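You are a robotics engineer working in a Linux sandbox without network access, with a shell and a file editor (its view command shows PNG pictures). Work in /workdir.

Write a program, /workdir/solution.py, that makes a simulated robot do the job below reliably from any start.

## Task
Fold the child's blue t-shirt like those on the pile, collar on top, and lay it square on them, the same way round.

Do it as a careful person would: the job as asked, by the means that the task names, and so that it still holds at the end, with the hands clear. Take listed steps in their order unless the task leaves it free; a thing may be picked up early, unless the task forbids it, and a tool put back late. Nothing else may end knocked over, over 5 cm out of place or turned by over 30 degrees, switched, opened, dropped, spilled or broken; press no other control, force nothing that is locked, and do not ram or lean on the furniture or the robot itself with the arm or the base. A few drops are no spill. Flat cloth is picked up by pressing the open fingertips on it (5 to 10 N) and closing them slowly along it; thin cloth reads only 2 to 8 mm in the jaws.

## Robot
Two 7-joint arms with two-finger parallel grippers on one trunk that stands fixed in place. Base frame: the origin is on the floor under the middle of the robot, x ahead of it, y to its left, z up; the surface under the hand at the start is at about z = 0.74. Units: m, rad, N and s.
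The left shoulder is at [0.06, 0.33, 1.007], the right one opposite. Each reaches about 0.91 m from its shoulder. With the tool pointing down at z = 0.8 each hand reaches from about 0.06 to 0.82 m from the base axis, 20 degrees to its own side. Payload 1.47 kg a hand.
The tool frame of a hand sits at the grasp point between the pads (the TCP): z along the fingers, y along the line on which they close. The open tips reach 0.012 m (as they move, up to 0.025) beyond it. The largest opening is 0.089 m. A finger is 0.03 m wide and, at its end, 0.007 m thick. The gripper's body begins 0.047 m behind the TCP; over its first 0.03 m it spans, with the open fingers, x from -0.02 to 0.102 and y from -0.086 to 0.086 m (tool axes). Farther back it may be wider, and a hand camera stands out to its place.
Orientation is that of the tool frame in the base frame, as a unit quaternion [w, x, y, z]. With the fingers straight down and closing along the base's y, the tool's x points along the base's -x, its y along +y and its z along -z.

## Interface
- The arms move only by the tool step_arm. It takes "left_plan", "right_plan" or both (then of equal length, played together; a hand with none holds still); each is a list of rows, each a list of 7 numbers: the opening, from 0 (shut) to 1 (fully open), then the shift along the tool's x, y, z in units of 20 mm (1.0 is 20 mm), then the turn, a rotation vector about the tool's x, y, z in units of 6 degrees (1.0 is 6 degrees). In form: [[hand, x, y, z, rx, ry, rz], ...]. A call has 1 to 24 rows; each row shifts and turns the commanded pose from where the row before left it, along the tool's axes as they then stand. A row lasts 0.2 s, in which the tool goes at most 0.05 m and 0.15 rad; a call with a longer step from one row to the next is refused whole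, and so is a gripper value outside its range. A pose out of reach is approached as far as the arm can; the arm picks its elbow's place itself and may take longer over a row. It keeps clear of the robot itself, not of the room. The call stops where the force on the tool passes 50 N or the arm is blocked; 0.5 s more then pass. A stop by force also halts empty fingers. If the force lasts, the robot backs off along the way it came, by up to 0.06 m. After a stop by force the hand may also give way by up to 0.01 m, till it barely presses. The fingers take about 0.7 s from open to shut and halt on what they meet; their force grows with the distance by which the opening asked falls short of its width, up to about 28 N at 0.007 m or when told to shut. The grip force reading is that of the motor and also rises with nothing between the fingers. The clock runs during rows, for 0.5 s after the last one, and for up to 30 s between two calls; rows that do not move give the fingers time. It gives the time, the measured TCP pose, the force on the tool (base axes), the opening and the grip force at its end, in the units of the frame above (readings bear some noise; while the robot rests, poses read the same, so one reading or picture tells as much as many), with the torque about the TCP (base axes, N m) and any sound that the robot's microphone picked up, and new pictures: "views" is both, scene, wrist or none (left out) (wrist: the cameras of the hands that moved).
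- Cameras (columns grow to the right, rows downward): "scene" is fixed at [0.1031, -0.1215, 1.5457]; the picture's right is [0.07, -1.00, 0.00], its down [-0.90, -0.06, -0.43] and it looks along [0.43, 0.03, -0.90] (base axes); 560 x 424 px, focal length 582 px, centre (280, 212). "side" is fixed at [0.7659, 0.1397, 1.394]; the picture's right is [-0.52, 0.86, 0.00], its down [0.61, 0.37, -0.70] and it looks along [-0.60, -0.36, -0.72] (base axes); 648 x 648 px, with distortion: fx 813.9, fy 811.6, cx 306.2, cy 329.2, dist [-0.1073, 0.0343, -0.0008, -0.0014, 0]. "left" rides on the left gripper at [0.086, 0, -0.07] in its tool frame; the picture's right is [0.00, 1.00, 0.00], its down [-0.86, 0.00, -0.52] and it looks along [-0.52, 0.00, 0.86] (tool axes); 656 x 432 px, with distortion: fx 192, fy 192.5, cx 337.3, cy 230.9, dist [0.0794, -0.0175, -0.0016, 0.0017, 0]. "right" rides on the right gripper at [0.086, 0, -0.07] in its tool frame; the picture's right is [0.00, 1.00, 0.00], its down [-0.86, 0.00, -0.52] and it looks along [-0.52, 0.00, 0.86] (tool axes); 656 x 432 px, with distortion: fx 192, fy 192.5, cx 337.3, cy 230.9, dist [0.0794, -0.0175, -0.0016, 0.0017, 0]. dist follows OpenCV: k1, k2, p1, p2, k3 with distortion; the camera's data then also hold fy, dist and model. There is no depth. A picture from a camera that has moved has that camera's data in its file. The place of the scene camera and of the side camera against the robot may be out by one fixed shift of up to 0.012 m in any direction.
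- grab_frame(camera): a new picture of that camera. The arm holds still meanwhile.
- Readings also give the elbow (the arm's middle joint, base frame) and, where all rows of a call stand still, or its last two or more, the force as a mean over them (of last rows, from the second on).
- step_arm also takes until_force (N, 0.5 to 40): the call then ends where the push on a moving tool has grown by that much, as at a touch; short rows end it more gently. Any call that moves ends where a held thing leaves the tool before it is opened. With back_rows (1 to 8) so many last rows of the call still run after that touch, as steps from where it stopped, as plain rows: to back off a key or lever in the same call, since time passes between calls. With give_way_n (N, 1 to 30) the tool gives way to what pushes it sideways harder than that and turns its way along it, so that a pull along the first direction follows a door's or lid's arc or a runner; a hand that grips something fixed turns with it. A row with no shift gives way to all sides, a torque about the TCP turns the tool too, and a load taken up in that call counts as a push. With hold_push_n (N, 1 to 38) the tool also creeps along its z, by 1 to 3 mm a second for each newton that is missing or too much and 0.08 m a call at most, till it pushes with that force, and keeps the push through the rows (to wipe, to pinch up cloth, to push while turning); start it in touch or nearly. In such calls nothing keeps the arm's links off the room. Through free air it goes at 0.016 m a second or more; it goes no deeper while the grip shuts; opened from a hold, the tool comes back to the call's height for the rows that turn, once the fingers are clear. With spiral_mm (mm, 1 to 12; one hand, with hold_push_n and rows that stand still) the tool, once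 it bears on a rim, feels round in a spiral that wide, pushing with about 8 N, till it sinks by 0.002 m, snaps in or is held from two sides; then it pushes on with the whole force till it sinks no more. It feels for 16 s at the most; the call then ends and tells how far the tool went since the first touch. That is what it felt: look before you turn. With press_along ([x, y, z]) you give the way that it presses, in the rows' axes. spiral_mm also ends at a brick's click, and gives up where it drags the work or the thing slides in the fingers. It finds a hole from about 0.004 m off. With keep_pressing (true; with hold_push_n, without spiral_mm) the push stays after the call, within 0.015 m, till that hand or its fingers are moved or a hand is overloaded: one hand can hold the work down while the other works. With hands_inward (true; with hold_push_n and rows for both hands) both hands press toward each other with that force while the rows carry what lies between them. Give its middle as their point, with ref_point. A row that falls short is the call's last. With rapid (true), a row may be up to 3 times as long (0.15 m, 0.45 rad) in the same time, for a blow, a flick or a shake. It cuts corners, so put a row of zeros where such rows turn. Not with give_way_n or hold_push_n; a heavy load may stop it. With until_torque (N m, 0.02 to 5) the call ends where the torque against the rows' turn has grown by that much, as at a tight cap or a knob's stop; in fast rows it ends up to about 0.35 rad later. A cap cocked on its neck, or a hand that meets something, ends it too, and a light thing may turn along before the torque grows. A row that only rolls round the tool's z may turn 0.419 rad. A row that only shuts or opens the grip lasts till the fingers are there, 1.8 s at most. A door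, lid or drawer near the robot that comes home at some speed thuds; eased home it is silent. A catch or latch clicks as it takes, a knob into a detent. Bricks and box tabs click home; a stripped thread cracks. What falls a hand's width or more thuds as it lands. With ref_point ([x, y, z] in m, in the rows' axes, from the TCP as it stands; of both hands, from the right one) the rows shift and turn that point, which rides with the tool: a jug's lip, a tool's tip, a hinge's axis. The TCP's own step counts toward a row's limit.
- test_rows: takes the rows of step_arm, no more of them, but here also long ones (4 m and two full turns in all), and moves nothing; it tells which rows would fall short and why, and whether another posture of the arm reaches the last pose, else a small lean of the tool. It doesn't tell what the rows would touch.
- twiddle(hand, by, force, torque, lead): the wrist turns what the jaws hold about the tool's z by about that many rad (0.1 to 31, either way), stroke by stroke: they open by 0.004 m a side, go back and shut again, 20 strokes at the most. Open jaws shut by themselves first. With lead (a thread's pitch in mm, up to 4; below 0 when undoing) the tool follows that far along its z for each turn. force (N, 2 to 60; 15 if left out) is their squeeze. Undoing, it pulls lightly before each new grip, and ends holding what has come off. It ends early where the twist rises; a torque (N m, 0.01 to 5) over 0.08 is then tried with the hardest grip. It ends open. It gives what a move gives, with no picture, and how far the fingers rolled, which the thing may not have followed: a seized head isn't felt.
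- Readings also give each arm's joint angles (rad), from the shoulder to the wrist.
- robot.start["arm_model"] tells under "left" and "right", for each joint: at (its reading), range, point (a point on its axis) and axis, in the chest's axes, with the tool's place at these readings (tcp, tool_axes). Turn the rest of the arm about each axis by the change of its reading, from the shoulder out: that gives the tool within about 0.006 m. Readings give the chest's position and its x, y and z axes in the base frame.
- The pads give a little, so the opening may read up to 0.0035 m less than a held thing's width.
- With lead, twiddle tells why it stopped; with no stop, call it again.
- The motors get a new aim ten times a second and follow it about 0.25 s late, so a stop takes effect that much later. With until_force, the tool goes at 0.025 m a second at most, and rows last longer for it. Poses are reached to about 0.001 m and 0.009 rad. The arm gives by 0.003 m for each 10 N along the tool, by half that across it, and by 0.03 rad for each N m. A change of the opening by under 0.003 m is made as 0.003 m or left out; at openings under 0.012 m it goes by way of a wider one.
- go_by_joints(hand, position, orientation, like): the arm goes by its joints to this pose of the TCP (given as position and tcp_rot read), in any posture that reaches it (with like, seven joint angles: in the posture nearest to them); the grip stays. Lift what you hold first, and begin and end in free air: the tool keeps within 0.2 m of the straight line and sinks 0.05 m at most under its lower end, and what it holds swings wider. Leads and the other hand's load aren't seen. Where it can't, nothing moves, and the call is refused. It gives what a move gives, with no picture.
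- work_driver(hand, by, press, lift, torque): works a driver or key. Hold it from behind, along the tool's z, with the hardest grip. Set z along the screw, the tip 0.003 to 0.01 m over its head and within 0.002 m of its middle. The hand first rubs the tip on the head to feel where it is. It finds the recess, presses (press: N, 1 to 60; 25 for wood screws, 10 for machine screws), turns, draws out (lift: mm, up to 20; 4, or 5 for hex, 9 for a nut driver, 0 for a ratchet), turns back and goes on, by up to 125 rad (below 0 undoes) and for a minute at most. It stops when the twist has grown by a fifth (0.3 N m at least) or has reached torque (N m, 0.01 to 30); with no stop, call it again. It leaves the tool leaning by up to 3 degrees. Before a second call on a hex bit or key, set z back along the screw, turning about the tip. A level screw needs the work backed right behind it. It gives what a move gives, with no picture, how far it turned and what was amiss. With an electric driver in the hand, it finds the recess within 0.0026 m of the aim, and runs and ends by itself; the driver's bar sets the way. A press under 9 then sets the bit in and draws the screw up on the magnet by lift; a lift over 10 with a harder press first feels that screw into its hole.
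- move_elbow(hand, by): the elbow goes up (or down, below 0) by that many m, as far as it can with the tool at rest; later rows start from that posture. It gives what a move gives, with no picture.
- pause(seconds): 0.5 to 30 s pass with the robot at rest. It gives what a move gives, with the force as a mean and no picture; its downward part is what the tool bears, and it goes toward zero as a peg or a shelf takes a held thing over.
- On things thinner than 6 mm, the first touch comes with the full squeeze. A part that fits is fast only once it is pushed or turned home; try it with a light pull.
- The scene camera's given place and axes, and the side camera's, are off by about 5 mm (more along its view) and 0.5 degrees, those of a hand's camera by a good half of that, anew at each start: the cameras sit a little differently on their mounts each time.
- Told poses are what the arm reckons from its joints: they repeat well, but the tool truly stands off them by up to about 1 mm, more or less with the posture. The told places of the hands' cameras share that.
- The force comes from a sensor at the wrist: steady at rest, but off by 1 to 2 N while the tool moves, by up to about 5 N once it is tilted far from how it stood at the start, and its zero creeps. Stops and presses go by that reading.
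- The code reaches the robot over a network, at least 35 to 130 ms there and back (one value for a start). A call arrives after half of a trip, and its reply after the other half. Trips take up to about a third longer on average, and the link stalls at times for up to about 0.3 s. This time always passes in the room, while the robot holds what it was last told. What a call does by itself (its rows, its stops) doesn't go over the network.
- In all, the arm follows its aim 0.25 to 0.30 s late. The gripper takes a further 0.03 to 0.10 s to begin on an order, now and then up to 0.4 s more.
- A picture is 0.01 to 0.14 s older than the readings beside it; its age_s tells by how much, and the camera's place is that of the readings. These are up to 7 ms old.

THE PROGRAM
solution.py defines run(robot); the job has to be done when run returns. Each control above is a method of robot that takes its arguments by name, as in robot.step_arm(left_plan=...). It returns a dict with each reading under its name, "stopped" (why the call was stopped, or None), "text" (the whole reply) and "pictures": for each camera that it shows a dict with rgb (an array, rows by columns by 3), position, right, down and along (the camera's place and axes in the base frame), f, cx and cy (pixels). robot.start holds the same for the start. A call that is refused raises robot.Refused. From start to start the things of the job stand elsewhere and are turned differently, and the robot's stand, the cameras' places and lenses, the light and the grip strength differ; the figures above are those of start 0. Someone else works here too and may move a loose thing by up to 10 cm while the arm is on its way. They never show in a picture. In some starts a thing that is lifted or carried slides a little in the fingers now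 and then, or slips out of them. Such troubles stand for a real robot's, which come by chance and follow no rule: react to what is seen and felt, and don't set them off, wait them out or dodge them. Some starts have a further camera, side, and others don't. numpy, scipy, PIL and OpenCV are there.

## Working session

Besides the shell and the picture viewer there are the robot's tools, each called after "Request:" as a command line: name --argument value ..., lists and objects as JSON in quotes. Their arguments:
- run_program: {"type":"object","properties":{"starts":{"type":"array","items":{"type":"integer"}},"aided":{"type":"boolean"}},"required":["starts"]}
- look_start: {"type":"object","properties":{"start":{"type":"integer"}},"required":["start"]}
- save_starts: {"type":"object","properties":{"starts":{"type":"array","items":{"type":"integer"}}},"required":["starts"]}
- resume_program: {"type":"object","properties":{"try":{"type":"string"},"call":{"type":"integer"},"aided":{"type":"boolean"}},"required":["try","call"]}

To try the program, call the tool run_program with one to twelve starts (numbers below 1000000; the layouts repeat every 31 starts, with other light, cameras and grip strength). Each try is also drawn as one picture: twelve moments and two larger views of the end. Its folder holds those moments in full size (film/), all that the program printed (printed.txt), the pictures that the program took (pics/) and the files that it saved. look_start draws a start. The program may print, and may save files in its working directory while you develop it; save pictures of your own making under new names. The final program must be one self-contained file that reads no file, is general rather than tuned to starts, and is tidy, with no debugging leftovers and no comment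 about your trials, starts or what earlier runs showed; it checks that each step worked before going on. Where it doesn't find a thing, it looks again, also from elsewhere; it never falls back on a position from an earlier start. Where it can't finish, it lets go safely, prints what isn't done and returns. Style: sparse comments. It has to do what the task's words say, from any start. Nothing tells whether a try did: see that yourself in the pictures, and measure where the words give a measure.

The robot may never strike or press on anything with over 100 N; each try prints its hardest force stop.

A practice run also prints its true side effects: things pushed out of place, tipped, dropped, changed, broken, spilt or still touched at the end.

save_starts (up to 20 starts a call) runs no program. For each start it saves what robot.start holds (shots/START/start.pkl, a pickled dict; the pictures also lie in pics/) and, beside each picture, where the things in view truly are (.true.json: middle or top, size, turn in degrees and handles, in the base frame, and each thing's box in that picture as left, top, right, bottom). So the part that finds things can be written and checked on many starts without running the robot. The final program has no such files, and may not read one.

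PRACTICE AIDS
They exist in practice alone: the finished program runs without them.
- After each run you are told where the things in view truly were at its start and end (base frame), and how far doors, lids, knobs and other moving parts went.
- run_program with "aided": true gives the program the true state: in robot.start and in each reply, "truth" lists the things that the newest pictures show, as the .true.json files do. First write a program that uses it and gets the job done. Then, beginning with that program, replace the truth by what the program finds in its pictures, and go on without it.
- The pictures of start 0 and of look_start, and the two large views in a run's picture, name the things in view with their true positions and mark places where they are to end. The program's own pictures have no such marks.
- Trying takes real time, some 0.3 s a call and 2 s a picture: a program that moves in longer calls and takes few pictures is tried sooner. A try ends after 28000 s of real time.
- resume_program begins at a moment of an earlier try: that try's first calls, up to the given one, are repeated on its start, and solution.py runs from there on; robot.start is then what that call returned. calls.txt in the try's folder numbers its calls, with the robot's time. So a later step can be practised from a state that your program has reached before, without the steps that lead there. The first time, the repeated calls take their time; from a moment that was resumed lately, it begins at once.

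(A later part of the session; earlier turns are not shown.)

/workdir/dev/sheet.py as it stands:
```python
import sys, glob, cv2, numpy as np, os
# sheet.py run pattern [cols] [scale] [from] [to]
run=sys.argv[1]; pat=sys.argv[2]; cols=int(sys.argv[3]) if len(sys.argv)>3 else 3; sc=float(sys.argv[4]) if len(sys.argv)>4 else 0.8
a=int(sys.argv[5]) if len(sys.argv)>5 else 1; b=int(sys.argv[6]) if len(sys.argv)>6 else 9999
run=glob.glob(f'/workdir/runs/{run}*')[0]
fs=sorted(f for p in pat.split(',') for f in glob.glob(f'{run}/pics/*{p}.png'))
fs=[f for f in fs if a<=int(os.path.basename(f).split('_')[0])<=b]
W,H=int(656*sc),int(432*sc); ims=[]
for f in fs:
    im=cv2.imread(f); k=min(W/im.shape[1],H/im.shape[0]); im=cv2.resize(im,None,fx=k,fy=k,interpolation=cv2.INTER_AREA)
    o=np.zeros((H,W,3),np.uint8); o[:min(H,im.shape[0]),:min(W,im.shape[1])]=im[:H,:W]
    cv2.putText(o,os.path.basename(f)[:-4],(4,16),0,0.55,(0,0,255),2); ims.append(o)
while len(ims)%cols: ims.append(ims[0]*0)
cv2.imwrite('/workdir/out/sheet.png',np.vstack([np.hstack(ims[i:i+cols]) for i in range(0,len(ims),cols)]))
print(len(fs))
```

```bash
cd /workdir; for s in 12 13 18 2 25 26 30 8; do echo == $s; grep "  pile" runs/023_start$s/log.txt; sed -n '/> fold_side right/,/> fold_across/p' runs/023_start$s/log.txt | grep "w 0.00\|T own" | sed 's/F \[[^]]*\]//g; s/top.*//' | cut -c1-170 ; done; grep -h elbows runs/023_start18/log.txt
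```

```text
== 12
  17.1   pile (0.457 -0.424) 15.7 size 0.219 0.181 h 0.762
  40.6       call 31 l tip [0.259, -0.086, 0.742]  w 0.0043 j3 0.7 r tip [0.587, -0.17, 0.741]  w 0.0027 j3 0.1 
  43.7       call 32 l tip [0.259, 0.003, 0.751]  w 0.0043 j3 0.8 r tip [0.587, 0.086, 0.749]  w 0.0027 j3 0.1 
  51.9      T own [[0.246, 0.025], [0.243, 0.223], [0.591, 0.307], [0.584, 0.107]] cor [[0.243, 0.223], [0.242, -0.037], [0.667, -0.036], [0.591, 0.307]] 
  67.0       call 46 l tip [0.588, 0.284, 0.742]  w 0.0031 j3 0.1 r tip [0.263, 0.201, 0.741]  w 0.0031 j3 0.6 
  70.2       call 47 l tip [0.588, 0.027, 0.749]  w 0.0031 j3 0.1 r tip [0.262, 0.109, 0.748]  w 0.0027 j3 0.7 
  77.0      T own [[0.246, 0.026], [0.249, 0.097], [0.585, -0.002], [0.586, 0.088]] cor [[0.238, -0.035], [0.661, -0.059], [0.673, 0.122], [0.248, 0.151]] 
== 13
  15.9   pile (0.527 -0.288) -15.8 size 0.219 0.181 h 0.771
  33.3       call 31 l tip [0.294, 0.043, 0.742]  w 0.0041 j3 0.8 r tip [0.607, -0.104, 0.741]  w 0.0015 j3 0.2 
  36.5       call 32 l tip [0.308, 0.136, 0.749]  w 0.0041 j3 0.7 r tip [0.651, 0.162, 0.752]  w 0.0012 j3 0.1 
  42.9      T own [[0.303, 0.161], [0.329, 0.348], [0.686, 0.373], [0.645, 0.196]] cor [[0.287, 0.099], [0.712, 0.038], [0.686, 0.373], [0.329, 0.348]] 
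  56.2      T own [[0.309, -0.026], [0.308, 0.168], [0.627, 0.259], [0.634, 0.072]] cor [[0.308, 0.168], [0.304, -0.089], [0.734, -0.068], [0.627, 0.259]] 
  68.7       call 54 l tip [0.626, 0.239, 0.741]  w 0.0027 j3 0.2 r tip [0.324, 0.14, 0.742]  w 0.0044 j3 0.6 
  71.8       call 55 l tip [0.64, -0.028, 0.748]  w 0.0027 j3 0.1 r tip [0.33, 0.042, 0.748]  w 0.0041 j3 0.7 
  79.1      T own [[0.307, -0.026], [0.317, 0.008], [0.64, -0.05], [0.637, 0.061]] cor [[0.302, 0.079], [0.302, -0.088], [0.726, -0.086], [0.726, 0.093]] 
== 18
  17.0   pile (0.343 -0.434) 3.3 size 0.220 0.182 h 0.765
  39.9       call 31 l tip [0.3, -0.137, 0.742]  w 0.0045 j3 0.6 r tip [0.643, -0.16, 0.742]  w 0.0025 j3 0.1 
  43.0       call 32 l tip [0.281, -0.045, 0.75]  w 0.0040 j3 0.7 r tip [0.59, 0.101, 0.749]  w 0.0025 j3 0.0 
  50.3      T own [[0.263, -0.024], [0.224, 0.162], [0.547, 0.313], [0.567, 0.125]] cor [[0.224, 0.162], [0.27, -0.078], [0.692, 0.0], [0.547, 0.313]] 
  64.8       call 46 l tip [0.549, 0.288, 0.742]  w 0.0035 j3 0.1 r tip [0.25, 0.139, 0.742]  w 0.0032 j3 0.7 
  67.8       call 47 l tip [0.603, 0.028, 0.75]  w 0.0035 j3 0.1 r tip [0.268, 0.049, 0.75]  w 0.0027 j3 0.8 
  74.3      T own [[0.263, -0.028], [0.263, 0.026], [0.608, 0.002], [0.57, 0.106]] cor [[0.241, 0.088], [0.269, -0.082], [0.691, -0.011], [0.659, 0.158]] 
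== 2
  16.5   pile (0.497 -0.427) 34.3 size 0.219 0.181 h 0.768
  37.1       call 31 l tip [0.279, -0.129, 0.742]  w 0.0040 j3 0.8 r tip [0.615, -0.183, 0.742]  w 0.0025 j3 0.1 
  40.3       call 32 l tip [0.268, -0.035, 0.748]  w 0.0036 j3 0.9 r tip [0.584, 0.083, 0.75]  w 0.0025 j3 0.1 
  47.5      T own [[0.252, 0.002], [0.228, 0.172], [0.563, 0.296], [0.575, 0.099]] cor [[0.228, 0.172], [0.249, -0.055], [0.679, -0.03], [0.563, 0.296]] 
  61.7       call 46 l tip [0.564, 0.274, 0.741]  w 0.0025 j3 0.3 r tip [0.249, 0.149, 0.742]  w 0.0040 j3 0.7 
  64.9       call 47 l tip [0.596, 0.007, 0.749]  w 0.0025 j3 0.3 r tip [0.26, 0.055, 0.749]  w 0.0040 j3 0.8 
  78.1      T own [[0.25, -0.009], [0.25, 0.018], [0.595, -0.015], [0.572, 0.088]] cor [[0.236, 0.08], [0.249, -0.067], [0.672, -0.045], [0.659, 0.133]] 
== 25
  17.1   pile (0.390 -0.535) -6.1 size 0.218 0.180 h 0.765
  38.0       call 31 l tip [0.325, -0.237, 0.741]  w 0.0053 j3 0.5 r tip [0.655, -0.316, 0.741]  w 0.0029 j3 0.1 
  41.1       call 32 l tip [0.322, -0.142, 0.747]  w 0.0056 j3 0.6 r tip [0.646, -0.051, 0.749]  w 0.0029 j3 0.0 
  48.5      T own [[0.305, -0.105], [0.298, 0.071], [0.643, 0.162], [0.638, -0.03]] cor [[0.298, 0.071], [0.299, -0.168], [0.729, -0.172], [0.643, 0.162]] 
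  62.0       call 46 l tip [0.644, 0.139, 0.741]  w 0.0029 j3 0.3 r tip [0.323, 0.049, 0.741]  w 0.0043 j3 0.7 
  65.1       call 47 l tip [0.651, -0.122, 0.749]  w 0.0029 j3 0.2 r tip [0.326, -0.042, 0.749]  w 0.0043 j3 0.8 
  75.0      T own [[0.303, -0.111], [0.306, -0.081], [0.648, -0.154], [0.636, -0.045]] cor [[0.301, -0.011], [0.297, -0.173], [0.725, -0.189], [0.728, -0.016]] 
== 26
  17.3   pile (0.379 -0.265) 5.1 size 0.218 0.180 h 0.771
  36.4       call 31 l tip [0.341, -0.02, 0.741]  w 0.0045 j3 0.7 r tip [0.672, -0.079, 0.741]  w 0.0027 j3 0.2 
  40.2       call 32 l tip [0.331, 0.076, 0.749]  w 0.0040 j3 0.8 r tip [0.645, 0.192, 0.752]  w 0.0027 j3 0.1 
  46.6      T own [[0.314, 0.104], [0.289, 0.282], [0.626, 0.402], [0.643, 0.217]] cor [[0.289, 0.282], [0.314, 0.036], [0.741, 0.079], [0.626, 0.402]] 
  59.9       call 46 l tip [0.63, 0.382, 0.741]  w 0.0025 j3 0.1 r tip [0.305, 0.257, 0.742]  w 0.0027 j3 0.6 
  63.1       call 47 l tip [0.659, 0.111, 0.748]  w 0.0025 j3 0.1 r tip [0.316, 0.16, 0.748]  w 0.0027 j3 0.7 
  78.6      T own [[0.314, 0.104], [0.311, 0.132], [0.655, 0.081], [0.647, 0.198]] cor [[0.303, 0.201], [0.311, 0.037], [0.738, 0.056], [0.732, 0.22]] 
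== 30
  18.3   pile (0.445 -0.440) -19.2 size 0.218 0.180 h 0.768
  39.1       call 31 l tip [0.317, -0.142, 0.741]  w 0.0039 j3 0.6 r tip [0.658, -0.145, 0.742]  w 0.0027 j3 0.2 
  42.3       call 32 l tip [0.292, -0.047, 0.749]  w 0.0039 j3 0.6 r tip [0.59, 0.115, 0.749]  w 0.0027 j3 0.1 
  48.2      T own [[0.273, -0.023], [0.225, 0.149], [0.539, 0.319], [0.581, 0.136]] cor [[0.225, 0.149], [0.286, -0.09], [0.702, 0.016], [0.539, 0.319]] 
  60.9       call 46 l tip [0.539, 0.298, 0.741]  w 0.0027 j3 0.0 r tip [0.248, 0.134, 0.742]  w 0.0027 j3 0.7 
  64.0       call 47 l tip [0.611, 0.041, 0.748]  w 0.0027 j3 0.0 r tip [0.274, 0.041, 0.749]  w 0.0027 j3 0.8 
  70.5      T own [[0.273, -0.026], [0.27, 0.011], [0.619, 0.015], [0.582, 0.127]] cor [[0.247, 0.067], [0.285, -0.093], [0.701, 0.004], [0.66, 0.173]] 
== 8
  16.6   pile (0.369 -0.381) 3.2 size 0.219 0.181 h 0.765
  36.5       call 31 l tip [0.284, -0.144, 0.742]  w 0.0027 j3 0.7 r tip [0.613, -0.217, 0.741]  w 0.0027 j3 0.1 
  39.6       call 32 l tip [0.28, -0.045, 0.749]  w 0.0027 j3 0.8 r tip [0.602, 0.049, 0.748]  w 0.0027 j3 0.1 
  46.8      T own [[0.264, -0.039], [0.25, 0.162], [0.593, 0.263], [0.589, 0.074]] cor [[0.25, 0.162], [0.263, -0.097], [0.691, -0.065], [0.593, 0.263]] 
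  60.4       call 46 l tip [0.593, 0.242, 0.742]  w 0.0023 j3 0.3 r tip [0.268, 0.138, 0.742]  w 0.0032 j3 0.7 
  64.1       call 47 l tip [0.607, -0.026, 0.75]  w 0.0023 j3 0.2 r tip [0.273, 0.042, 0.748]  w 0.0032 j3 0.8 
  71.6      T own [[0.262, -0.038], [0.264, 0.013], [0.604, -0.042], [0.586, 0.058]] cor [[0.252, 0.08], [0.26, -0.095], [0.682, -0.074], [0.678, 0.102]] 
  27.1    elbows [[0.9, -0.5, -0.5, 2.1, -0.3, 1.2, 0.5], [1.2, -0.4, -0.6, 2.0, -0.3, 1.2, 0.7]] [[0.1, -0.4, 0.2, 2.1, 0.0, 1.2, 0.2], [0.3, -0.3, 0.1, 2.0, -0.1, 1.2, 0.5]]
  53.1    elbows [[0.0, -0.4, 0.2, 2.1, 0.0, 1.2, 0.2], [0.6, -0.3, -0.1, 2.0, -0.1, 1.2, 0.5]] [[0.0, -0.4, 0.2, 2.1, 0.0, 1.2, 0.2], [0.1, -0.3, 0.3, 2.0, 0.0, 1.2, 0.4]]
  89.5    elbows [[0.3, -0.4, 0.1, 2.1, -0.1, 1.2, 0.4], [-0.2, -0.4, 0.4, 2.1, 0.1, 1.2, 0.2]] [[-0.0, -0.4, 0.3, 2.1, 0.1, 1.2, 0.3], [-0.2, -0.4, 0.4, 2.1, 0.1, 1.2, 0.2]]
```

```bash
cd /workdir; cat dev/e7.py dev/e9.py | cut -c1-190; for r in 009 010 012 013; do echo == $r; sed -n '/^def run/,$p' runs/${r}_start12/solution.py | md5sum; done; sed -n '/^def run/,$p' runs/012_start12/solution.py | cut -c1-170; sed -n '/> draw_onto/,$p' runs/023_start25/log.txt | cut -c1-200; grep -n "step_arm\|grab" runs/023_start25/calls.txt | sed -n '78,112p' | tr '\n' ';'
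```

```text
def run(robot):
    b=Bot(robot)
    u=np.array([1.0,0,0]); v=np.cross(Z,u)
    turn_to(b,{'right':([0.42,-0.05,0.92],-rad(270),-rad(90),0.6),'left':([0.5,0.3,0.92],rad(270),rad(270),1)})
    cam=lookat(np.array([0.46,0.34,0.98]),[0.47,0.05,0.77]); print(cam)
    b.go('watch',left=cam)
    F=down(-rad(90))
    scoop(b,'right',[0.453,0.055,0],u,F,pics=('left','right'))
    q=tipof(b,'right'); L=0.2; w=[]
    for th in np.linspace(0,np.pi/2,7)[1:]:
        R=lean(-u,rad(35)*(1-th/(np.pi/2)))@F
        w.append((at(q+u*0.6*L*(1-np.cos(th))+Z*(L+0.07)*np.sin(th),R),R,0))
    b.go('lift',right=w[:3]); b.snap('left')
    b.go('lift',right=w[3:]); b.snap('left','side')
    pc=np.array([0.461,-0.424,0]); pa=rad(14.5); pu=np.array([np.cos(pa),np.sin(pa),0])
    top=0.782
    start=pc+pu*(0.115+0.03)+Z*(top+0.235+TIP)
    turn_to(b,{'right':(start,-rad(90),-rad(270)+pa,0)},'carried')
    b.go('watch',left=lookat(np.array([0.50,-0.02,0.98]),[0.47,-0.42,0.82]))
    b.snap('left','right','scene')
    F=down(-rad(270)+pa); w=[]
    end=pc-pu*(0.115-0.02)
    for th in np.linspace(0,np.pi/2,11)[1:]:
        R=lean(-pu,rad(20)*min(1,th/0.4))@F
        x=(0.115+0.03)-(0.24)*np.sin(th); z=top+0.012+0.205*np.cos(th)
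        w.append((at(pc+pu*x+Z*z,R),R,0))
    b.go('lay',step=0.03,right=w[:3]); b.snap('left')
    b.go('lay',step=0.03,right=w[3:6]); b.snap('left')
    b.go('lay',step=0.03,right=w[6:]); b.snap('left','right')
    p=w[-1][0]
    b.go('open',right=[(p-pu*0.004,None,0.25),(p-pu*0.012,None,0.45),(p-pu*0.024+Z*0.005,None,0.45),(p-pu*0.036+Z*0.015,None,0.45),(p-pu*0.045+Z*0.03,None,0.45),(p-pu*0.045+Z*0.09,None,0.45)
    b.snap('left','right')
    b.go('look',right=(pc+np.array([0,0.05,0.97]),F,1))
    b.snap('left','right','scene')
    b.truth()
def run(robot):
    b=Bot(robot)
    b.go('',left=([0.45,0.3,1.0],down(rad(270)),1))
    turn_to(b,{'right':([0.335,0.055,0.88],-rad(270),-rad(90),1)})
    b.go('',left=lookat(np.array([0.45,0.36,1.0]),[0.45,0.0,0.77]))
    rub(b,'right',np.array([0.332,0.055]),np.array([0.62,-0.12]),-rad(90),-rad(90+165))
    b.snap('left','right')
    b.go('',right=([0.5,-0.3,0.98],),left=lookat(np.array([0.40,0.10,0.98]),[0.5,-0.35,0.77]))
    c,a,L,Wd=shirt(b); u,v=axes(a)
    pc=np.array([0.458,-0.428,0]); pa=rad(15); pu,pv=axes(pa)
    F=down(a-rad(270)); n=-u; R=lean(n,rad(10))@F; bite=0.035; W=0.047
    p=c-u*(L/2-bite)-v*(Wd/2-0.03)
    b.go('above',right=(at(np.r_[(p+n*W/2)[:2],0.81],R),R,W/0.0888))
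    pinch(b,{'right':(p,n,R)},W,z=0.752,N=8)
    b.snap('left','right')
    q=tipof(b,'right'); q[2]=0
    e=pc-pu*(0.11-0.028)-pv*(Wd/2-0.03)
    R=lean(-pu,rad(30))@down(pa-rad(270))
    d=(e-q)
    b.go('lift',step=0.02,right=(at(q+d*0.12+Z*0.80,R),R,0)); b.snap('left')
    for k in (0.35,0.6,0.8):
        b.go('pull',step=0.02,right=(at(q+d*k+Z*(0.80 if k<0.5 else 0.793),R),R,0)); b.snap('left')
    b.go('pull',step=0.02,right=(at(e+Z*0.79,R),R,0)); b.snap('left','right')
    p=b.pose('right')[0]
    b.go('open',right=[(p-pu*0.004,None,0.25),(p-pu*0.012,None,0.45),(p-pu*0.024+Z*0.01,None,0.45),(p-pu*0.036+Z*0.03,None,0.45),(p-pu*0.04+Z*0.09,None,0.45)])
    b.snap('left','right')
    b.go('look',right=(pc+np.array([0,0.05,0.97]),down(pa-rad(270)),1))
    shirt(b); b.snap('left')
== 009
e2948af8fa39ac4ae281424ee69b48e7  -
== 010
573a47f5109766f1b78890cb0d54e4c7  -
== 012
582ff5bdbb485bdbf6a3ef47ee94d94b  -
== 013
cfdd1b8df657872b75863b425772d2a8  -
def run(robot):
    b=Bot(robot)
    b.go('',left=([0.45,0.3,1.0],down(rad(270)),1))
    turn_to(b,{'right':([0.335,0.055,0.88],-rad(270),-rad(45),1)})
    b.go('watch',left=lookat(np.array([0.45,0.36,1.0]),[0.45,0.0,0.77]))
    rub(b,'right',np.array([0.338,0.055]),np.array([0.55,-0.05]),-rad(45),-rad(45+165))
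    b.snap('left','right')
    b.go('',right=([0.45,-0.25,0.98],))
    b.snap('scene','side','right'); brief(b)
    b.step('',right_plan=[[1,0,0,0,0,0,0]],views='both'); brief(b)
 154.0 > draw_onto_pile
 158.2    fit 24 pics [36] (0.669 -0.556) -3.8 size 0.214 0.181 h 0.755 mis [0.082, 0.012, 0.0] 
 161.4       call 104 r tip [0.577, -0.55, 0.743] F [-0.9, 1.5, 3.7] w 0.0468 j3 -0.7 
 161.4    fit 25 pics [37] (0.669 -0.556) -3.8 size 0.214 0.181 h 0.755 mis [0.078, 0.006, 0.0] 
 164.1       call 106 r tip [0.597, -0.553, 0.744] F [-2.3, 0.4, 5.3] w 0.0067 j3 -0.7 
 168.7       call 107 r tip [0.301, -0.53, 0.788] F [1.0, 0.0, 0.8] w 0.0065 j3 -0.4 
 175.7      T own [[0.47, -0.526], [0.457, -0.546], [0.409, -0.514], [0.367, -0.568]] cor [[0.271, -0.614], [0.468, -0.63], [0.479, -0.456], [0.282, -0.44]] top 0.816 neck [0.481, -0.539, 0.789]
 175.7      P [0.355, -0.536, 0.771] -7.0
 175.7    fit 26 pics [39] (0.390 -0.535) -6.1 size 0.218 0.180 h 0.765 mis [0.235, 0.119, 0.081] NO MATCH
 175.7      T own [[0.47, -0.526], [0.457, -0.546], [0.409, -0.514], [0.367, -0.568]] cor [[0.271, -0.614], [0.468, -0.63], [0.479, -0.456], [0.282, -0.44]] top 0.816 neck [0.481, -0.539, 0.789]
81:81 109.6 s step_arm;82:82 111.3 s step_arm;83:83 114.1 s step_arm;84:84 114.2 s grab_frame;85:85 114.3 s grab_frame;86:86 117.3 s step_arm;87:87 120.1 s step_arm;88:88 121.4 s step_arm;89:89 123.2 s step_arm;90:90 126.4 s step_arm;91:91 127.3 s step_arm;92:92 130.7 s step_arm;93:93 130.7 s grab_frame;94:94 136.6 s step_arm;95:95 137.5 s step_arm;96:96 138.9 s step_arm;97:97 140.4 s step_arm;98:98 141.8 s step_arm;99:99 147.2 s step_arm;100:100 151.0 s step_arm;101:101 152.6 s step_arm;102:102 154.0 s step_arm;103:103 154.1 s grab_frame;104:104 158.2 s step_arm;105:105 158.5 s grab_frame;106:106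 160.0 s step_arm;107:107 161.4 s step_arm;108:108 161.5 s grab_frame;109:109 164.1 s step_arm;110:110 168.7 s step_arm;111:111 170.5 s step_arm;112:112 171.3 s step_arm;113:113 175.7 s step_arm;114:114 175.8 s grab_frame;115:115 175.8 s grab_frame;
```

```bash
cd /workdir; python dev/sheet.py 010 left,right 4 0.6; cat runs/010_start12/printed.txt | cut -c1-160 | tail -22
```

```text
18
      left [0.4949, -0.0799, 0.8878] F [-0.1, 0.3, 0.3] w 0.0885 ff 0.0 q [2.36, -1.834, -1.752, 2.11, -0.609, 0.305, -1.293]
      right [0.4867, -0.4161, 0.9998] F [-0.3, 0.2, -0.2] w 0.0066 ff 18.1 q [0.054, -0.368, -0.298, 2.407, 0.089, 0.778, 1.025]
      >> ["right joints allow a turn about the tool's z of: [2.269, -4.887]"]
[lay] t=99.6 wall=171 stop=None
      left [0.495, -0.0799, 0.8877] F [0.2, 0.4, 0.0] w 0.0885 ff 0.1 q [2.36, -1.834, -1.752, 2.11, -0.609, 0.304, -1.293]
      right [0.406, -0.4388, 0.9387] F [-0.5, 0.1, -0.2] w 0.0066 ff 18.4 q [-0.045, -0.564, -0.354, 2.717, 0.026, 0.677, 0.927]
      >> ["right joints allow a turn about the tool's z of: [2.967, -4.887]"]
[lay] t=101.9 wall=187 stop=None
      left [0.4949, -0.0798, 0.8878] F [0.2, 0.4, 0.2] w 0.0885 ff 0.1 q [2.36, -1.833, -1.752, 2.11, -0.609, 0.304, -1.293]
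      right [0.3612, -0.4505, 0.8197] F [-0.3, 0.6, 5.3] w 0.007 ff 18.1 q [0.065, -0.382, -0.597, 2.974, 0.122, 0.232, 0.675]
      >> ["right joints allow a turn about the tool's z of: [2.793, -4.712]"]
[open] t=104.2 wall=201 stop=None
      left [0.495, -0.0799, 0.8877] F [0.3, 0.4, 0.1] w 0.0885 ff 0.2 q [2.36, -1.834, -1.752, 2.11, -0.609, 0.304, -1.293]
      right [0.3167, -0.4606, 0.906] F [-0.3, 0.1, 0.2] w 0.0402 ff 0.0 q [-0.293, -0.838, -0.377, 2.955, -0.045, 0.749, 0.761]
      >> ["right joints allow a turn about the tool's z of: [3.142, -4.712]"]
[look] t=106.8 wall=205 stop=None
      left [0.4951, -0.0801, 0.8876] F [0.2, 0.3, 0.3] w 0.0885 ff 0.0 q [2.36, -1.834, -1.752, 2.108, -0.609, 0.304, -1.293]
      right [0.4602, -0.3758, 0.9709] F [-0.3, 0.2, 0.1] w 0.0889 ff 0.0 q [-0.099, -0.225, -0.016, 2.267, -0.002, 1.096, 1.206]
      >> ["right joints allow a turn about the tool's z of: [1.92, -4.363]"]
   T {"name": "small blue t-shirt", "centre": [0.398, -0.436, 0.8], "corners": [[0.286, -0.385, 0.797], [0.343, -0.546, 0.797], [0.572, -0.429, 0.79], [0.513, -
   T {"name": "folded blue t-shirt", "centre": [0.458, -0.428, 0.771], "size": [0.189, 0.229, 0.021], "yaw": -75.0, "tilt": 0, "foot_top_z": [0.761, 0.782]}
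   T {"name": "folded blue t-shirt", "centre": [0.468, -0.415, 0.75], "size": [0.189, 0.229, 0.021], "yaw": -77.0, "tilt": 0, "foot_top_z": [0.738, 0.762]}
```

View /workdir/out/sheet.png

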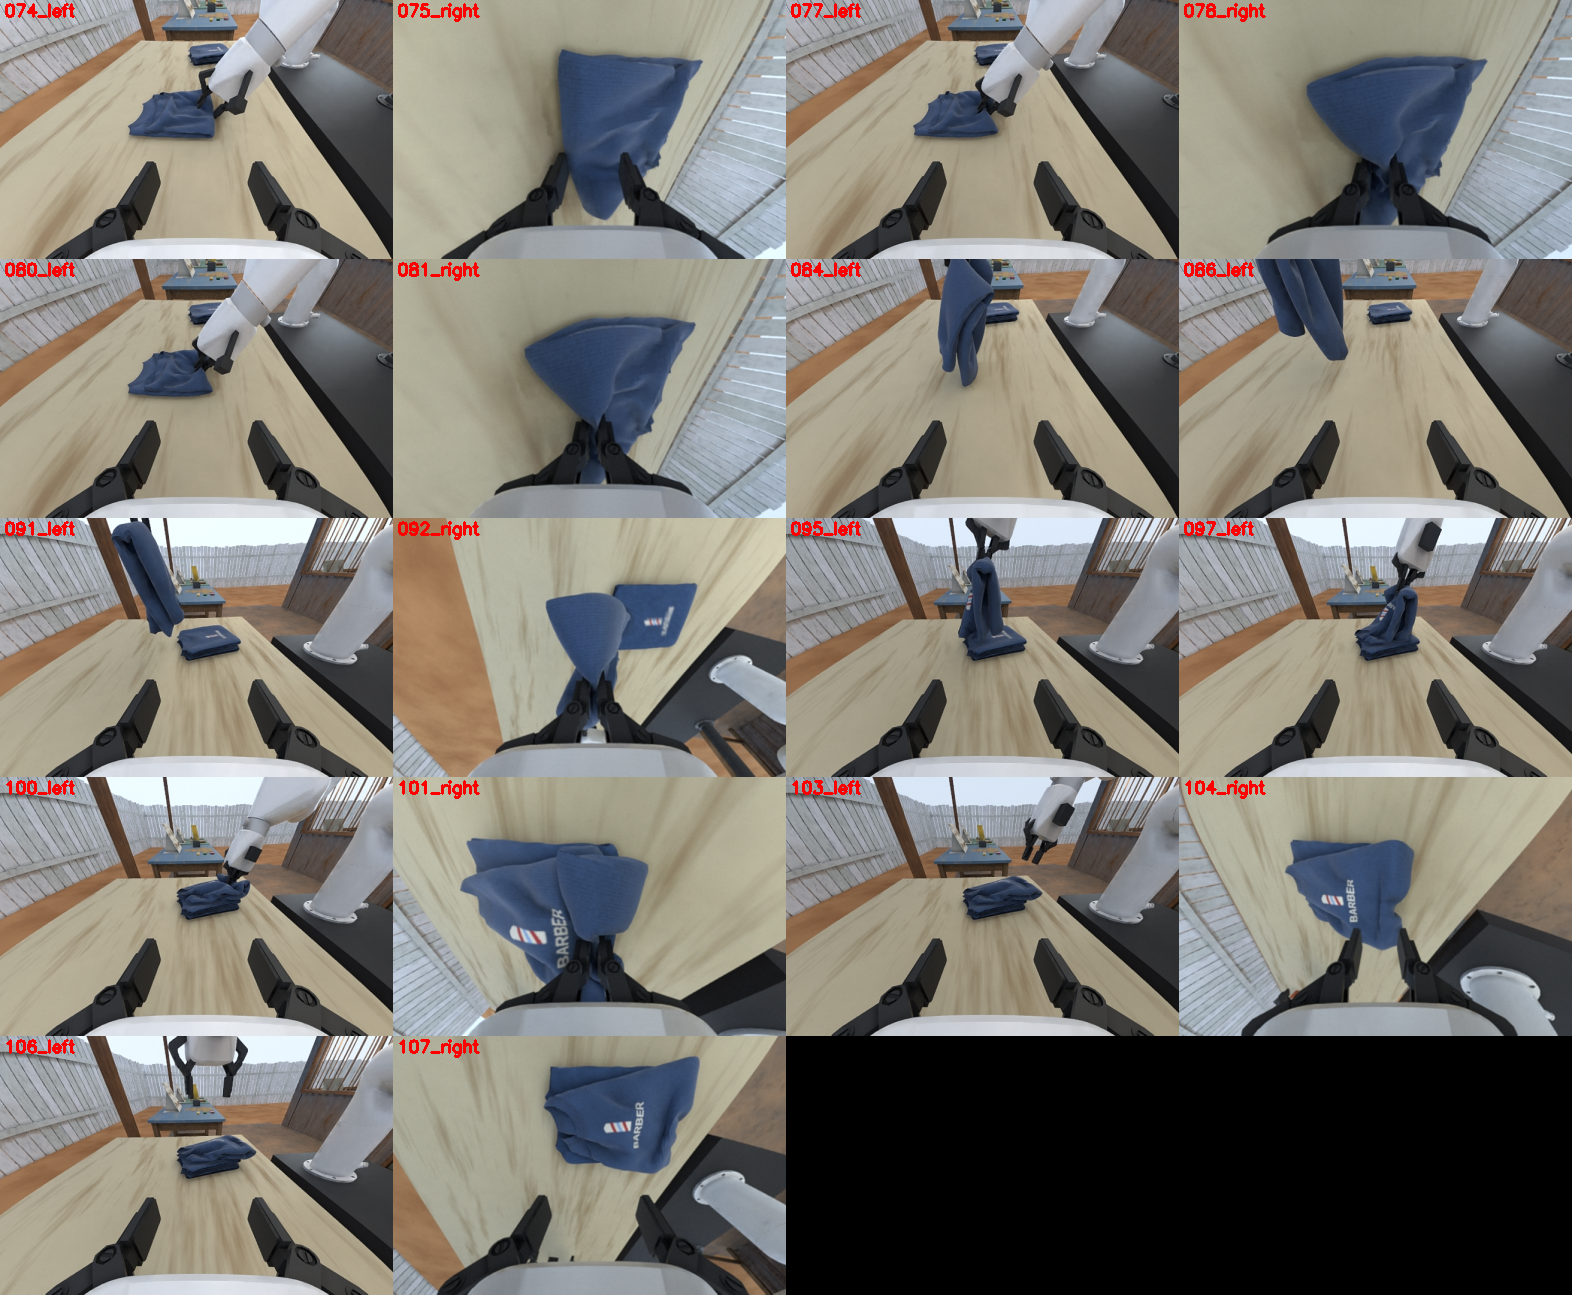

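```bash
cd /workdir && ls && ls dev && cat mk.sh && cat dev/core.py
```

```text
dev
mk.sh
out
pics
runs
shots
solution.py
start0
core.py
crop.py
e1.py
e10.py
e11.py
e2.py
e3.py
e4.py
e5.py
e6.py
e7.py
e8.py
e9.py
fits.py
full.py
grid.py
job.py
layouts.json
lib0.py
lib1.py
mock.py
mont.py
overlay.py
overview.py
p1.py
p2.py
p3.py
reach.py
rv.py
sheet.py
stats.py
t.py
t1.py
t_survey.py
vis.py
cd /workdir; cat dev/core.py dev/job.py > dev/full.py; cat dev/full.py dev/overlay.py $1 > solution.py
"""Fold the t-shirt like those on the pile and lay it on them.

The shirt lies face down. Both sides are folded in, then the collar is brought down to the hem.
The packet is turned on the table, slid behind the pile and drawn onto it by its fold.
"""
from contextlib import suppress
from dataclasses import dataclass, replace

import cv2
import numpy as np
from scipy.spatial import cKDTree
from scipy.spatial.transform import Rotation

SIDE = {'left': 1, 'right': -1}
TABLE = 0.74
JAW = 0.0888            # largest opening
TIP = 0.025             # shut fingertips beyond the TCP
CAMERA = np.array([0.086, 0, -0.07])
WRIST, WRIST_OFFSET = 0.272, 0.076
REACH = (0.175, 0.622)  # shoulder to wrist, with the elbow neither shut nor straight
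DOWN = np.diag([-1.0, 1.0, -1.0])
DEG = np.pi / 180

# Half of the shirt's pattern: u from the hem to the collar, v from the centre line.
NECKLINE = [(0.432, 0.066), (0.44, 0.053), (0.429, 0.028), (0.426, 0)]
OPEN_SIDE = [(0, 0), (0, 0.165), (0.261, 0.167), (0.246, 0.205), (0.335, 0.263), (0.391, 0.165)] + NECKLINE
FOLDED_SIDE = [(0, 0), (0, 0.0945), (0.421, 0.0945)] + NECKLINE
PACKET_SIDE = [(-0.11, 0), (-0.11, 0.088), (0.088, 0.09), (0.11, 0.05), (0.101, 0.028), (0.098, 0)]

CELL = 0.002
ORIGIN = np.array([0.13, -0.80])
GRID = np.stack(np.meshgrid(np.arange(450), np.arange(720), indexing='ij'), -1) * CELL + ORIGIN


class Trouble(Exception):
    pass


def unit(angle):
    return np.array([np.cos(angle), np.sin(angle)])


def across(v):
    return np.array([-v[1], v[0]])


def wrap(angle):
    return (angle + np.pi) % (2 * np.pi) - np.pi


def pattern(left, right):
    return np.vstack([np.array(left, float), np.array(right, float)[-2:0:-1] * [1, -1]])


@dataclass
class Shape:
    """An outline placed on the table."""
    outline: np.ndarray
    origin: np.ndarray
    angle: float
    scale: np.ndarray
    height: float

    @property
    def u(self):
        return unit(self.angle)

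    @property
    def v(self):
        return across(self.u)

    @property
    def size(self):
        return np.ptp(self.outline, axis=0) * self.scale

    @property
    def middle(self):
        return self.place((self.outline.min(0) + self.outline.max(0)) / 2)

    def place(self, points):
        return self.origin + (np.asarray(points) * self.scale) @ np.array([self.u, self.v])

    def local(self, points):
        return (points - self.origin) @ np.array([self.u, self.v]).T

    def border(self):
        """Points along the outline and their outward normals."""
        corners = self.place(self.outline)
        points, normals = [], []
        for a, b in zip(corners, np.roll(corners, -1, 0)):
            n = max(1, int(np.linalg.norm(b - a) / CELL))
            points.append(a + np.outer((np.arange(n) + 0.5) / n, b - a))
            normals.append(np.tile(across(b - a) / np.linalg.norm(b - a), (n, 1)))
        return np.vstack(points), np.vstack(normals)

    def depth(self):
        """How far inside the outline each cell of the grid lies (below 0: outside)."""
        corners = np.int32(np.round((self.place(self.outline) - ORIGIN) / CELL))[:, ::-1]
        inside = cv2.fillPoly(np.zeros(GRID.shape[:2], np.uint8), [corners], 1)
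        return CELL * (cv2.distanceTransform(inside, cv2.DIST_L2, 3) - cv2.distanceTransform(1 - inside, cv2.DIST_L2, 3))


# ---------------------------------------------------------------- arms

def pose(xy, z, yaw, lean=(0, 0), opening=JAW):
    """Fingertip place, yaw, the way the wrist leans off the vertical (rad), opening."""
    return np.array([xy[0], xy[1], z, yaw, lean[0], lean[1], opening], float)


def shifted(p, xy=(0, 0), z=0.0, opening=None):
    return pose(p[:2] + xy, p[2] + z, p[3], p[4:6], p[6] if opening is None else opening)


def tool_axes(p):
    return (Rotation.from_rotvec([-p[5], p[4], 0]) * Rotation.from_rotvec([0, 0, p[3]])).as_matrix() @ DOWN


def dip(p):
    """How far the lowest corner of the fingertips is below their middle."""
    return np.abs(tool_axes(p)[2, :2]) @ (0.012, p[6] / 2 + 0.005)


def overhead(xy, z, yaw):
    """The pose that has the hand's camera at this place, with a free view down."""
    p = pose(xy, z, yaw, 13 * DEG * unit(yaw))
    p[:3] += tool_axes(p) @ ([0, 0, TIP] - CAMERA)
    return p


class Arms:
    def __init__(self, robot):
        self.robot, self.reading = robot, robot.start
        chest, axes = np.array(robot.start['chest position']), np.array(robot.start['chest axes'])
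        model = robot.start.get('arm_model')
        self.shoulder = {h: chest + np.array(model[h]['point'][0] if model else [0.06, 0.33 * SIDE[h], 0]) @ axes for h in SIDE}
        self.opening = {h: self.width(h) for h in SIDE}

    def width(self, hand):
        return self.reading[hand + '_grip_width']

    def tool(self, hand):
        w, x, y, z = self.reading[hand + '_tcp_rot']
        return np.array(self.reading[hand + '_position']), Rotation.from_quat([x, y, z, w]).as_matrix()

    def pose(self, hand):
        tcp, axes = self.tool(hand)
        tip = tcp + TIP * axes[:, 2]
        lean = -axes[:2, 2] / np.sinc(np.arccos(np.clip(-axes[2, 2], -1, 1)) / np.pi)
        upright = Rotation.from_rotvec([lean[1], -lean[0], 0]).as_matrix() @ axes @ DOWN
        out = tip - self.shoulder[hand]
        # The last joint tells which full turn the wrist is in.
        rough = SIDE[hand] * (self.reading[hand + '_joint angles'][6] + np.pi) + np.arctan2(out[1], out[0])
        yaw = rough + wrap(np.arctan2(upright[1, 0], upright[0, 0]) - rough)
        return pose(tip, tip[2], yaw, lean, self.opening[hand])

    def stretch(self, hand, p):
        axis = tool_axes(p)[:, 2]
        d = p[:3] - WRIST * axis - self.shoulder[hand]
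        return np.hypot(d @ axis, np.linalg.norm(np.cross(d, axis)) - WRIST_OFFSET)

    def within_reach(self, hand, p, level=False):
        """The pose, leaned as little as the reach asks; level keeps both fingertips equally high."""
        way = unit(p[3]) if level else p[:2] - self.shoulder[hand][:2]
        for extra in sorted(range(-30, 51), key=abs):
            q = p.copy()
            q[4:6] += extra * DEG * way / np.linalg.norm(way)
            if REACH[0] <= self.stretch(hand, q) <= REACH[1]:
                q[2] += max(0, dip(q) - dip(p))
                return q
        raise Trouble(f'the {hand} hand cannot reach {np.round(p[:3], 2)}')

    def rows(self, hand, path):
        tcp, axes = self.tool(hand)
        rows = []
        for p in path:
            new_axes = tool_axes(p)
            new_tcp = p[:3] - TIP * new_axes[:, 2]
            turn = Rotation.from_matrix(axes.T @ new_axes).as_rotvec()
            rows.append(np.r_[np.clip(p[6] / JAW, 0, 1), axes.T @ (new_tcp - tcp) / 0.02, turn / (6 * DEG)].tolist())
            tcp, axes = new_tcp, new_axes
        return rows

    def play(self, plans, **options):
        self.reading = self.robot.step_arm(**{h + '_plan': rows for h, rows in plans.items()}, **options)
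        self.opening.update({h: rows[-1][0] * JAW for h, rows in plans.items()})
        if self.reading['stopped']:
            raise Trouble(f"the move was stopped ({self.reading['stopped']})")

    def move(self, ways, step=0.04, level=False, **options):
        """Take each hand through its pose or list of poses, all hands in step."""
        ways = {h: [self.pose(h)] + [self.within_reach(h, p, level) for p in np.atleast_2d(w)] for h, w in ways.items()}
        paths = {h: [] for h in ways}
        for leg in zip(*(np.diff(w, axis=0) for w in ways.values()), *(w[:-1] for w in ways.values())):
            changes, starts = leg[:len(ways)], leg[len(ways):]
            n = max(1, *(int(np.ceil(max(np.linalg.norm(d[:3]) / step, np.linalg.norm(d[3:6]) / 0.125))) for d in changes))
            for h, p, d in zip(ways, starts, changes):
                paths[h] += [p + d * k / n for k in range(1, n + 1)]
        plans = {h: self.rows(h, path) for h, path in paths.items()}
        for i in range(0, len(next(iter(plans.values()))), 24):
            self.play({h: rows[i:i + 24] for h, rows in plans.items()}, **options)
        for h, w in ways.items():
            miss = self.pose(h) - w[-1]
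            if np.linalg.norm(miss[:2 if options else 3]) > 0.015 or np.linalg.norm(miss[3:6]) > 0.15:
                raise Trouble(f'the {h} hand fell short of its aim')

    def elbows_out(self):
        for hand in SIDE:
            like = np.array(self.reading[hand + '_joint angles'])
            if abs(like[2] - 0.45) > 0.3:
                like[[0, 2]] = like[0] + like[2] - 0.45, 0.45
                with suppress(self.robot.Refused):
                    self.reading = self.robot.go_by_joints(hand=hand, position=list(self.reading[hand + '_position']),
                                                           orientation=list(self.reading[hand + '_tcp_rot']), like=like.tolist())

    def press(self, hands, force):
        for _ in range(5):
            self.play({h: [[self.opening[h] / JAW] + [0] * 6] * 4 for h in hands}, hold_push_n=force)
            if all(self.reading[h + '_force'][2] > 0.6 * force for h in hands):
                return
        raise Trouble('the fingers found nothing to press on')

    def rise(self, hands, z):
        now = {h: self.pose(h) for h in hands}
        self.move({h: shifted(p, z=max(0, z - p[2])) for h, p in now.items()})

    def spheres(self):
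        """Balls that cover both hands, to tell what they hide from a camera."""
        for hand in SIDE:
            tcp, axes = self.tool(hand)
            y = self.width(hand) / 2
            balls = [(x, s * (y + dy), z, r) for s in (1, -1) for x in (-0.009, 0.009)
                     for dy, z, r in ((0.003, 0.016, 0.012), (0.005, 0.004, 0.013), (0.008, -0.01, 0.016),
                                      (0.014, -0.025, 0.021), (0.018, -0.042, 0.026))]
            balls += [(0, s, -0.075, 0.042) for s in (-0.04, -0.02, 0, 0.02, 0.04)]
            balls += [(0, 0, z, 0.062) for z in (-0.12, -0.16, -0.2, -0.25)] + [(0.09, 0, -0.075, 0.04)]
            for *centre, radius in balls:
                yield tcp + axes @ centre, radius

    def picture(self, hand):
        return dict(self.robot.grab_frame(camera=hand)['pictures'][hand], hidden=list(self.spheres()))


# ---------------------------------------------------------------- seeing

def top_view(pic, height):
    """The picture laid on the grid at that height, and how well it shows each cell (0: not at all)."""
    rays = (np.dstack([GRID, np.full(GRID.shape[:2], height)]) - pic['position']).astype(np.float32)
    rays /= np.linalg.norm(rays, axis=2, keepdims=True)
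    depth = np.maximum(rays @ np.float32(pic['along']), 0.05)
    x, y = rays @ np.float32(pic['right']) / depth, rays @ np.float32(pic['down']) / depth
    k1, k2, p1, p2, k3 = pic.get('dist', [0] * 5)
    r2 = x * x + y * y
    radial = 1 + r2 * (k1 + r2 * (k2 + r2 * k3))
    col = pic['f'] * (x * radial + 2 * p1 * x * y + p2 * (r2 + 2 * x * x)) + pic['cx']
    row = pic.get('fy', pic['f']) * (y * radial + p1 * (r2 + 2 * y * y) + 2 * p2 * x * y) + pic['cy']
    rows, cols = pic['rgb'].shape[:2]
    seen = (r2 < 3.2) & (col > 2) & (col < cols - 3) & (row > 2) & (row < rows - 3) & (rays[..., 2] < -0.4)
    for centre, radius in pic['hidden']:
        d = np.float32(centre - pic['position'])
        if d @ d > radius ** 2:
            seen &= rays @ d < np.sqrt(d @ d - radius ** 2)
    rgb = cv2.remap(np.float32(pic['rgb']), np.float32(col), np.float32(row), cv2.INTER_LINEAR)
    return rgb, seen * rays[..., 2] ** 8


class View:
    """Where the pictures show blue cloth, taken to lie at one height."""

    def __init__(self, pictures, height):
        total, weight = 0, 0
        for pic in pictures:
            rgb, w = top_view(pic, height)
            rgb = cv2.GaussianBlur(rgb, (0, 0), 0.7)
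            blue = (rgb[..., 2] - rgb[..., 0]) / (rgb[..., 2] + rgb[..., 0] + 20)
            cloth = blue[(blue > 0.13) & (w > 0)]
            total = total + w * (blue - (np.median(cloth) - 0.14 if cloth.size > 200 else 0.13))
            weight = weight + w
        self.seen = weight > 0
        blobs = cv2.morphologyEx(np.uint8(total > 0), cv2.MORPH_OPEN, np.ones((3, 3)))
        contours = [c for c in cv2.findContours(blobs, cv2.RETR_EXTERNAL, cv2.CHAIN_APPROX_NONE)[0] if len(c) > 40]
        self.cloth = cv2.drawContours(np.zeros_like(blobs), contours, -1, 1, -1) > 0
        rim = cv2.morphologyEx(np.uint8(self.cloth), cv2.MORPH_GRADIENT, cv2.getStructuringElement(cv2.MORPH_CROSS, (3, 3)))
        self.edge = GRID[(rim & cv2.erode(np.uint8(self.seen), np.ones((5, 5)))) > 0]

    def search(self, shape, radius, turn):
        """The shape's best rough place within that distance and angle of where it is."""
        coarse, half = 3 * CELL, int(np.abs(shape.outline - shape.outline.mean(0)).max() * 1.5 / (3 * CELL)) + 5
        image = np.pad(np.where(self.cloth, 1, -1 * self.seen).astype(np.float32)[::3, ::3], half)
        places = GRID[::3, ::3]
        too_far = np.linalg.norm(places - shape.middle, axis=2) > radius
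        best, best_score = shape, -np.inf
        for angle in shape.angle + np.arange(-turn, turn + 1e-6, 5 * DEG):
            turned = replace(shape, angle=angle)
            corners = np.int32(np.round((turned.place(shape.outline) - turned.middle) / coarse))[:, ::-1] + half
            inside = cv2.fillPoly(np.zeros((2 * half + 1,) * 2, np.float32), [corners], 1)
            score = cv2.matchTemplate(image, 2 * inside - cv2.dilate(inside, np.ones((9, 9))), cv2.TM_CCORR)
            score[too_far] = -np.inf
            if score.max() > best_score:
                best_score = score.max()
                best = replace(turned, origin=turned.origin - turned.middle + places.reshape(-1, 2)[score.argmax()])
        return best

    def fit(self, shape, free=5, near=None, radius=0.11):
        """Draw the shape onto the cloth's edge: by shifting (free=2), also turning (3), also scaling (5)."""
        edge = self.edge if near is None else self.edge[np.linalg.norm(self.edge - near, axis=1) < radius]
        for slack in (0.015, 0.015, 0.01, 0.01, 0.006, 0.006, 0.004, 0.004, 0.004) if len(edge) else ():
            points, normals = shape.border()
            distance, i = cKDTree(points).query(edge)
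            p, n = points[i], normals[i]
            arm = p - shape.origin
            slopes = np.c_[n, n[:, 1] * arm[:, 0] - n[:, 0] * arm[:, 1],
                           (n @ shape.u) * (arm @ shape.u), (n @ shape.v) * (arm @ shape.v)][:, :free]
            weighted = slopes.T * (distance < 3 * slack) / (1 + (distance / slack) ** 2)
            damping = np.diag([2, 2, 0.05, 0.05, 0.05][:free])
            d = np.r_[np.linalg.solve(weighted @ slopes + damping, weighted @ np.sum((edge - p) * n, axis=1)), [0] * 3]
            shape = replace(shape, origin=shape.origin + d[:2], angle=shape.angle + d[2], scale=shape.scale * (1 + d[3:5]))
        return shape

    def misfit(self, shape, margin, near=None):
        """The share of a band along the outline, that margin away from it, which shows the wrong thing."""
        depth = shape.depth()
        band = self.seen & (np.abs(depth) > margin) & (np.abs(depth) < margin + 0.012)
        if near is not None:
            band &= np.linalg.norm(GRID - near, axis=2) < 0.11
        if band.sum() < (150 if near is not None else 6 * len(shape.border()[0])):
            return 1.0
        return np.mean(self.cloth[band] != (depth[band] > 0))

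    def matches(self, shape, near=None):
        return self.misfit(shape, 0.01, near) < 0.05

    def find(self, shape, radius, turn, free=5):
        found = self.fit(self.search(shape, radius, turn), free)
        return found if self.matches(found) and np.abs(found.scale - 1).max() < 0.2 else None


def pile_height(pictures, pile):
    """The height at which two pictures of the pile's top agree best."""
    inner = np.all(np.abs(pile.local(GRID)) < 0.4 * pile.size, axis=2)

    def agreement(height):
        (a, seen_a), (b, seen_b) = (top_view(p, height) for p in pictures)
        both = inner & (seen_a * seen_b > 0)
        return np.corrcoef(a[both, 0], b[both, 0])[0, 1] if both.sum() > 100 else -1

    rough = max(TABLE + np.arange(0.01, 0.11, 0.012), key=agreement)
    return max(rough + np.arange(-0.006, 0.007, 0.003), key=agreement)
```

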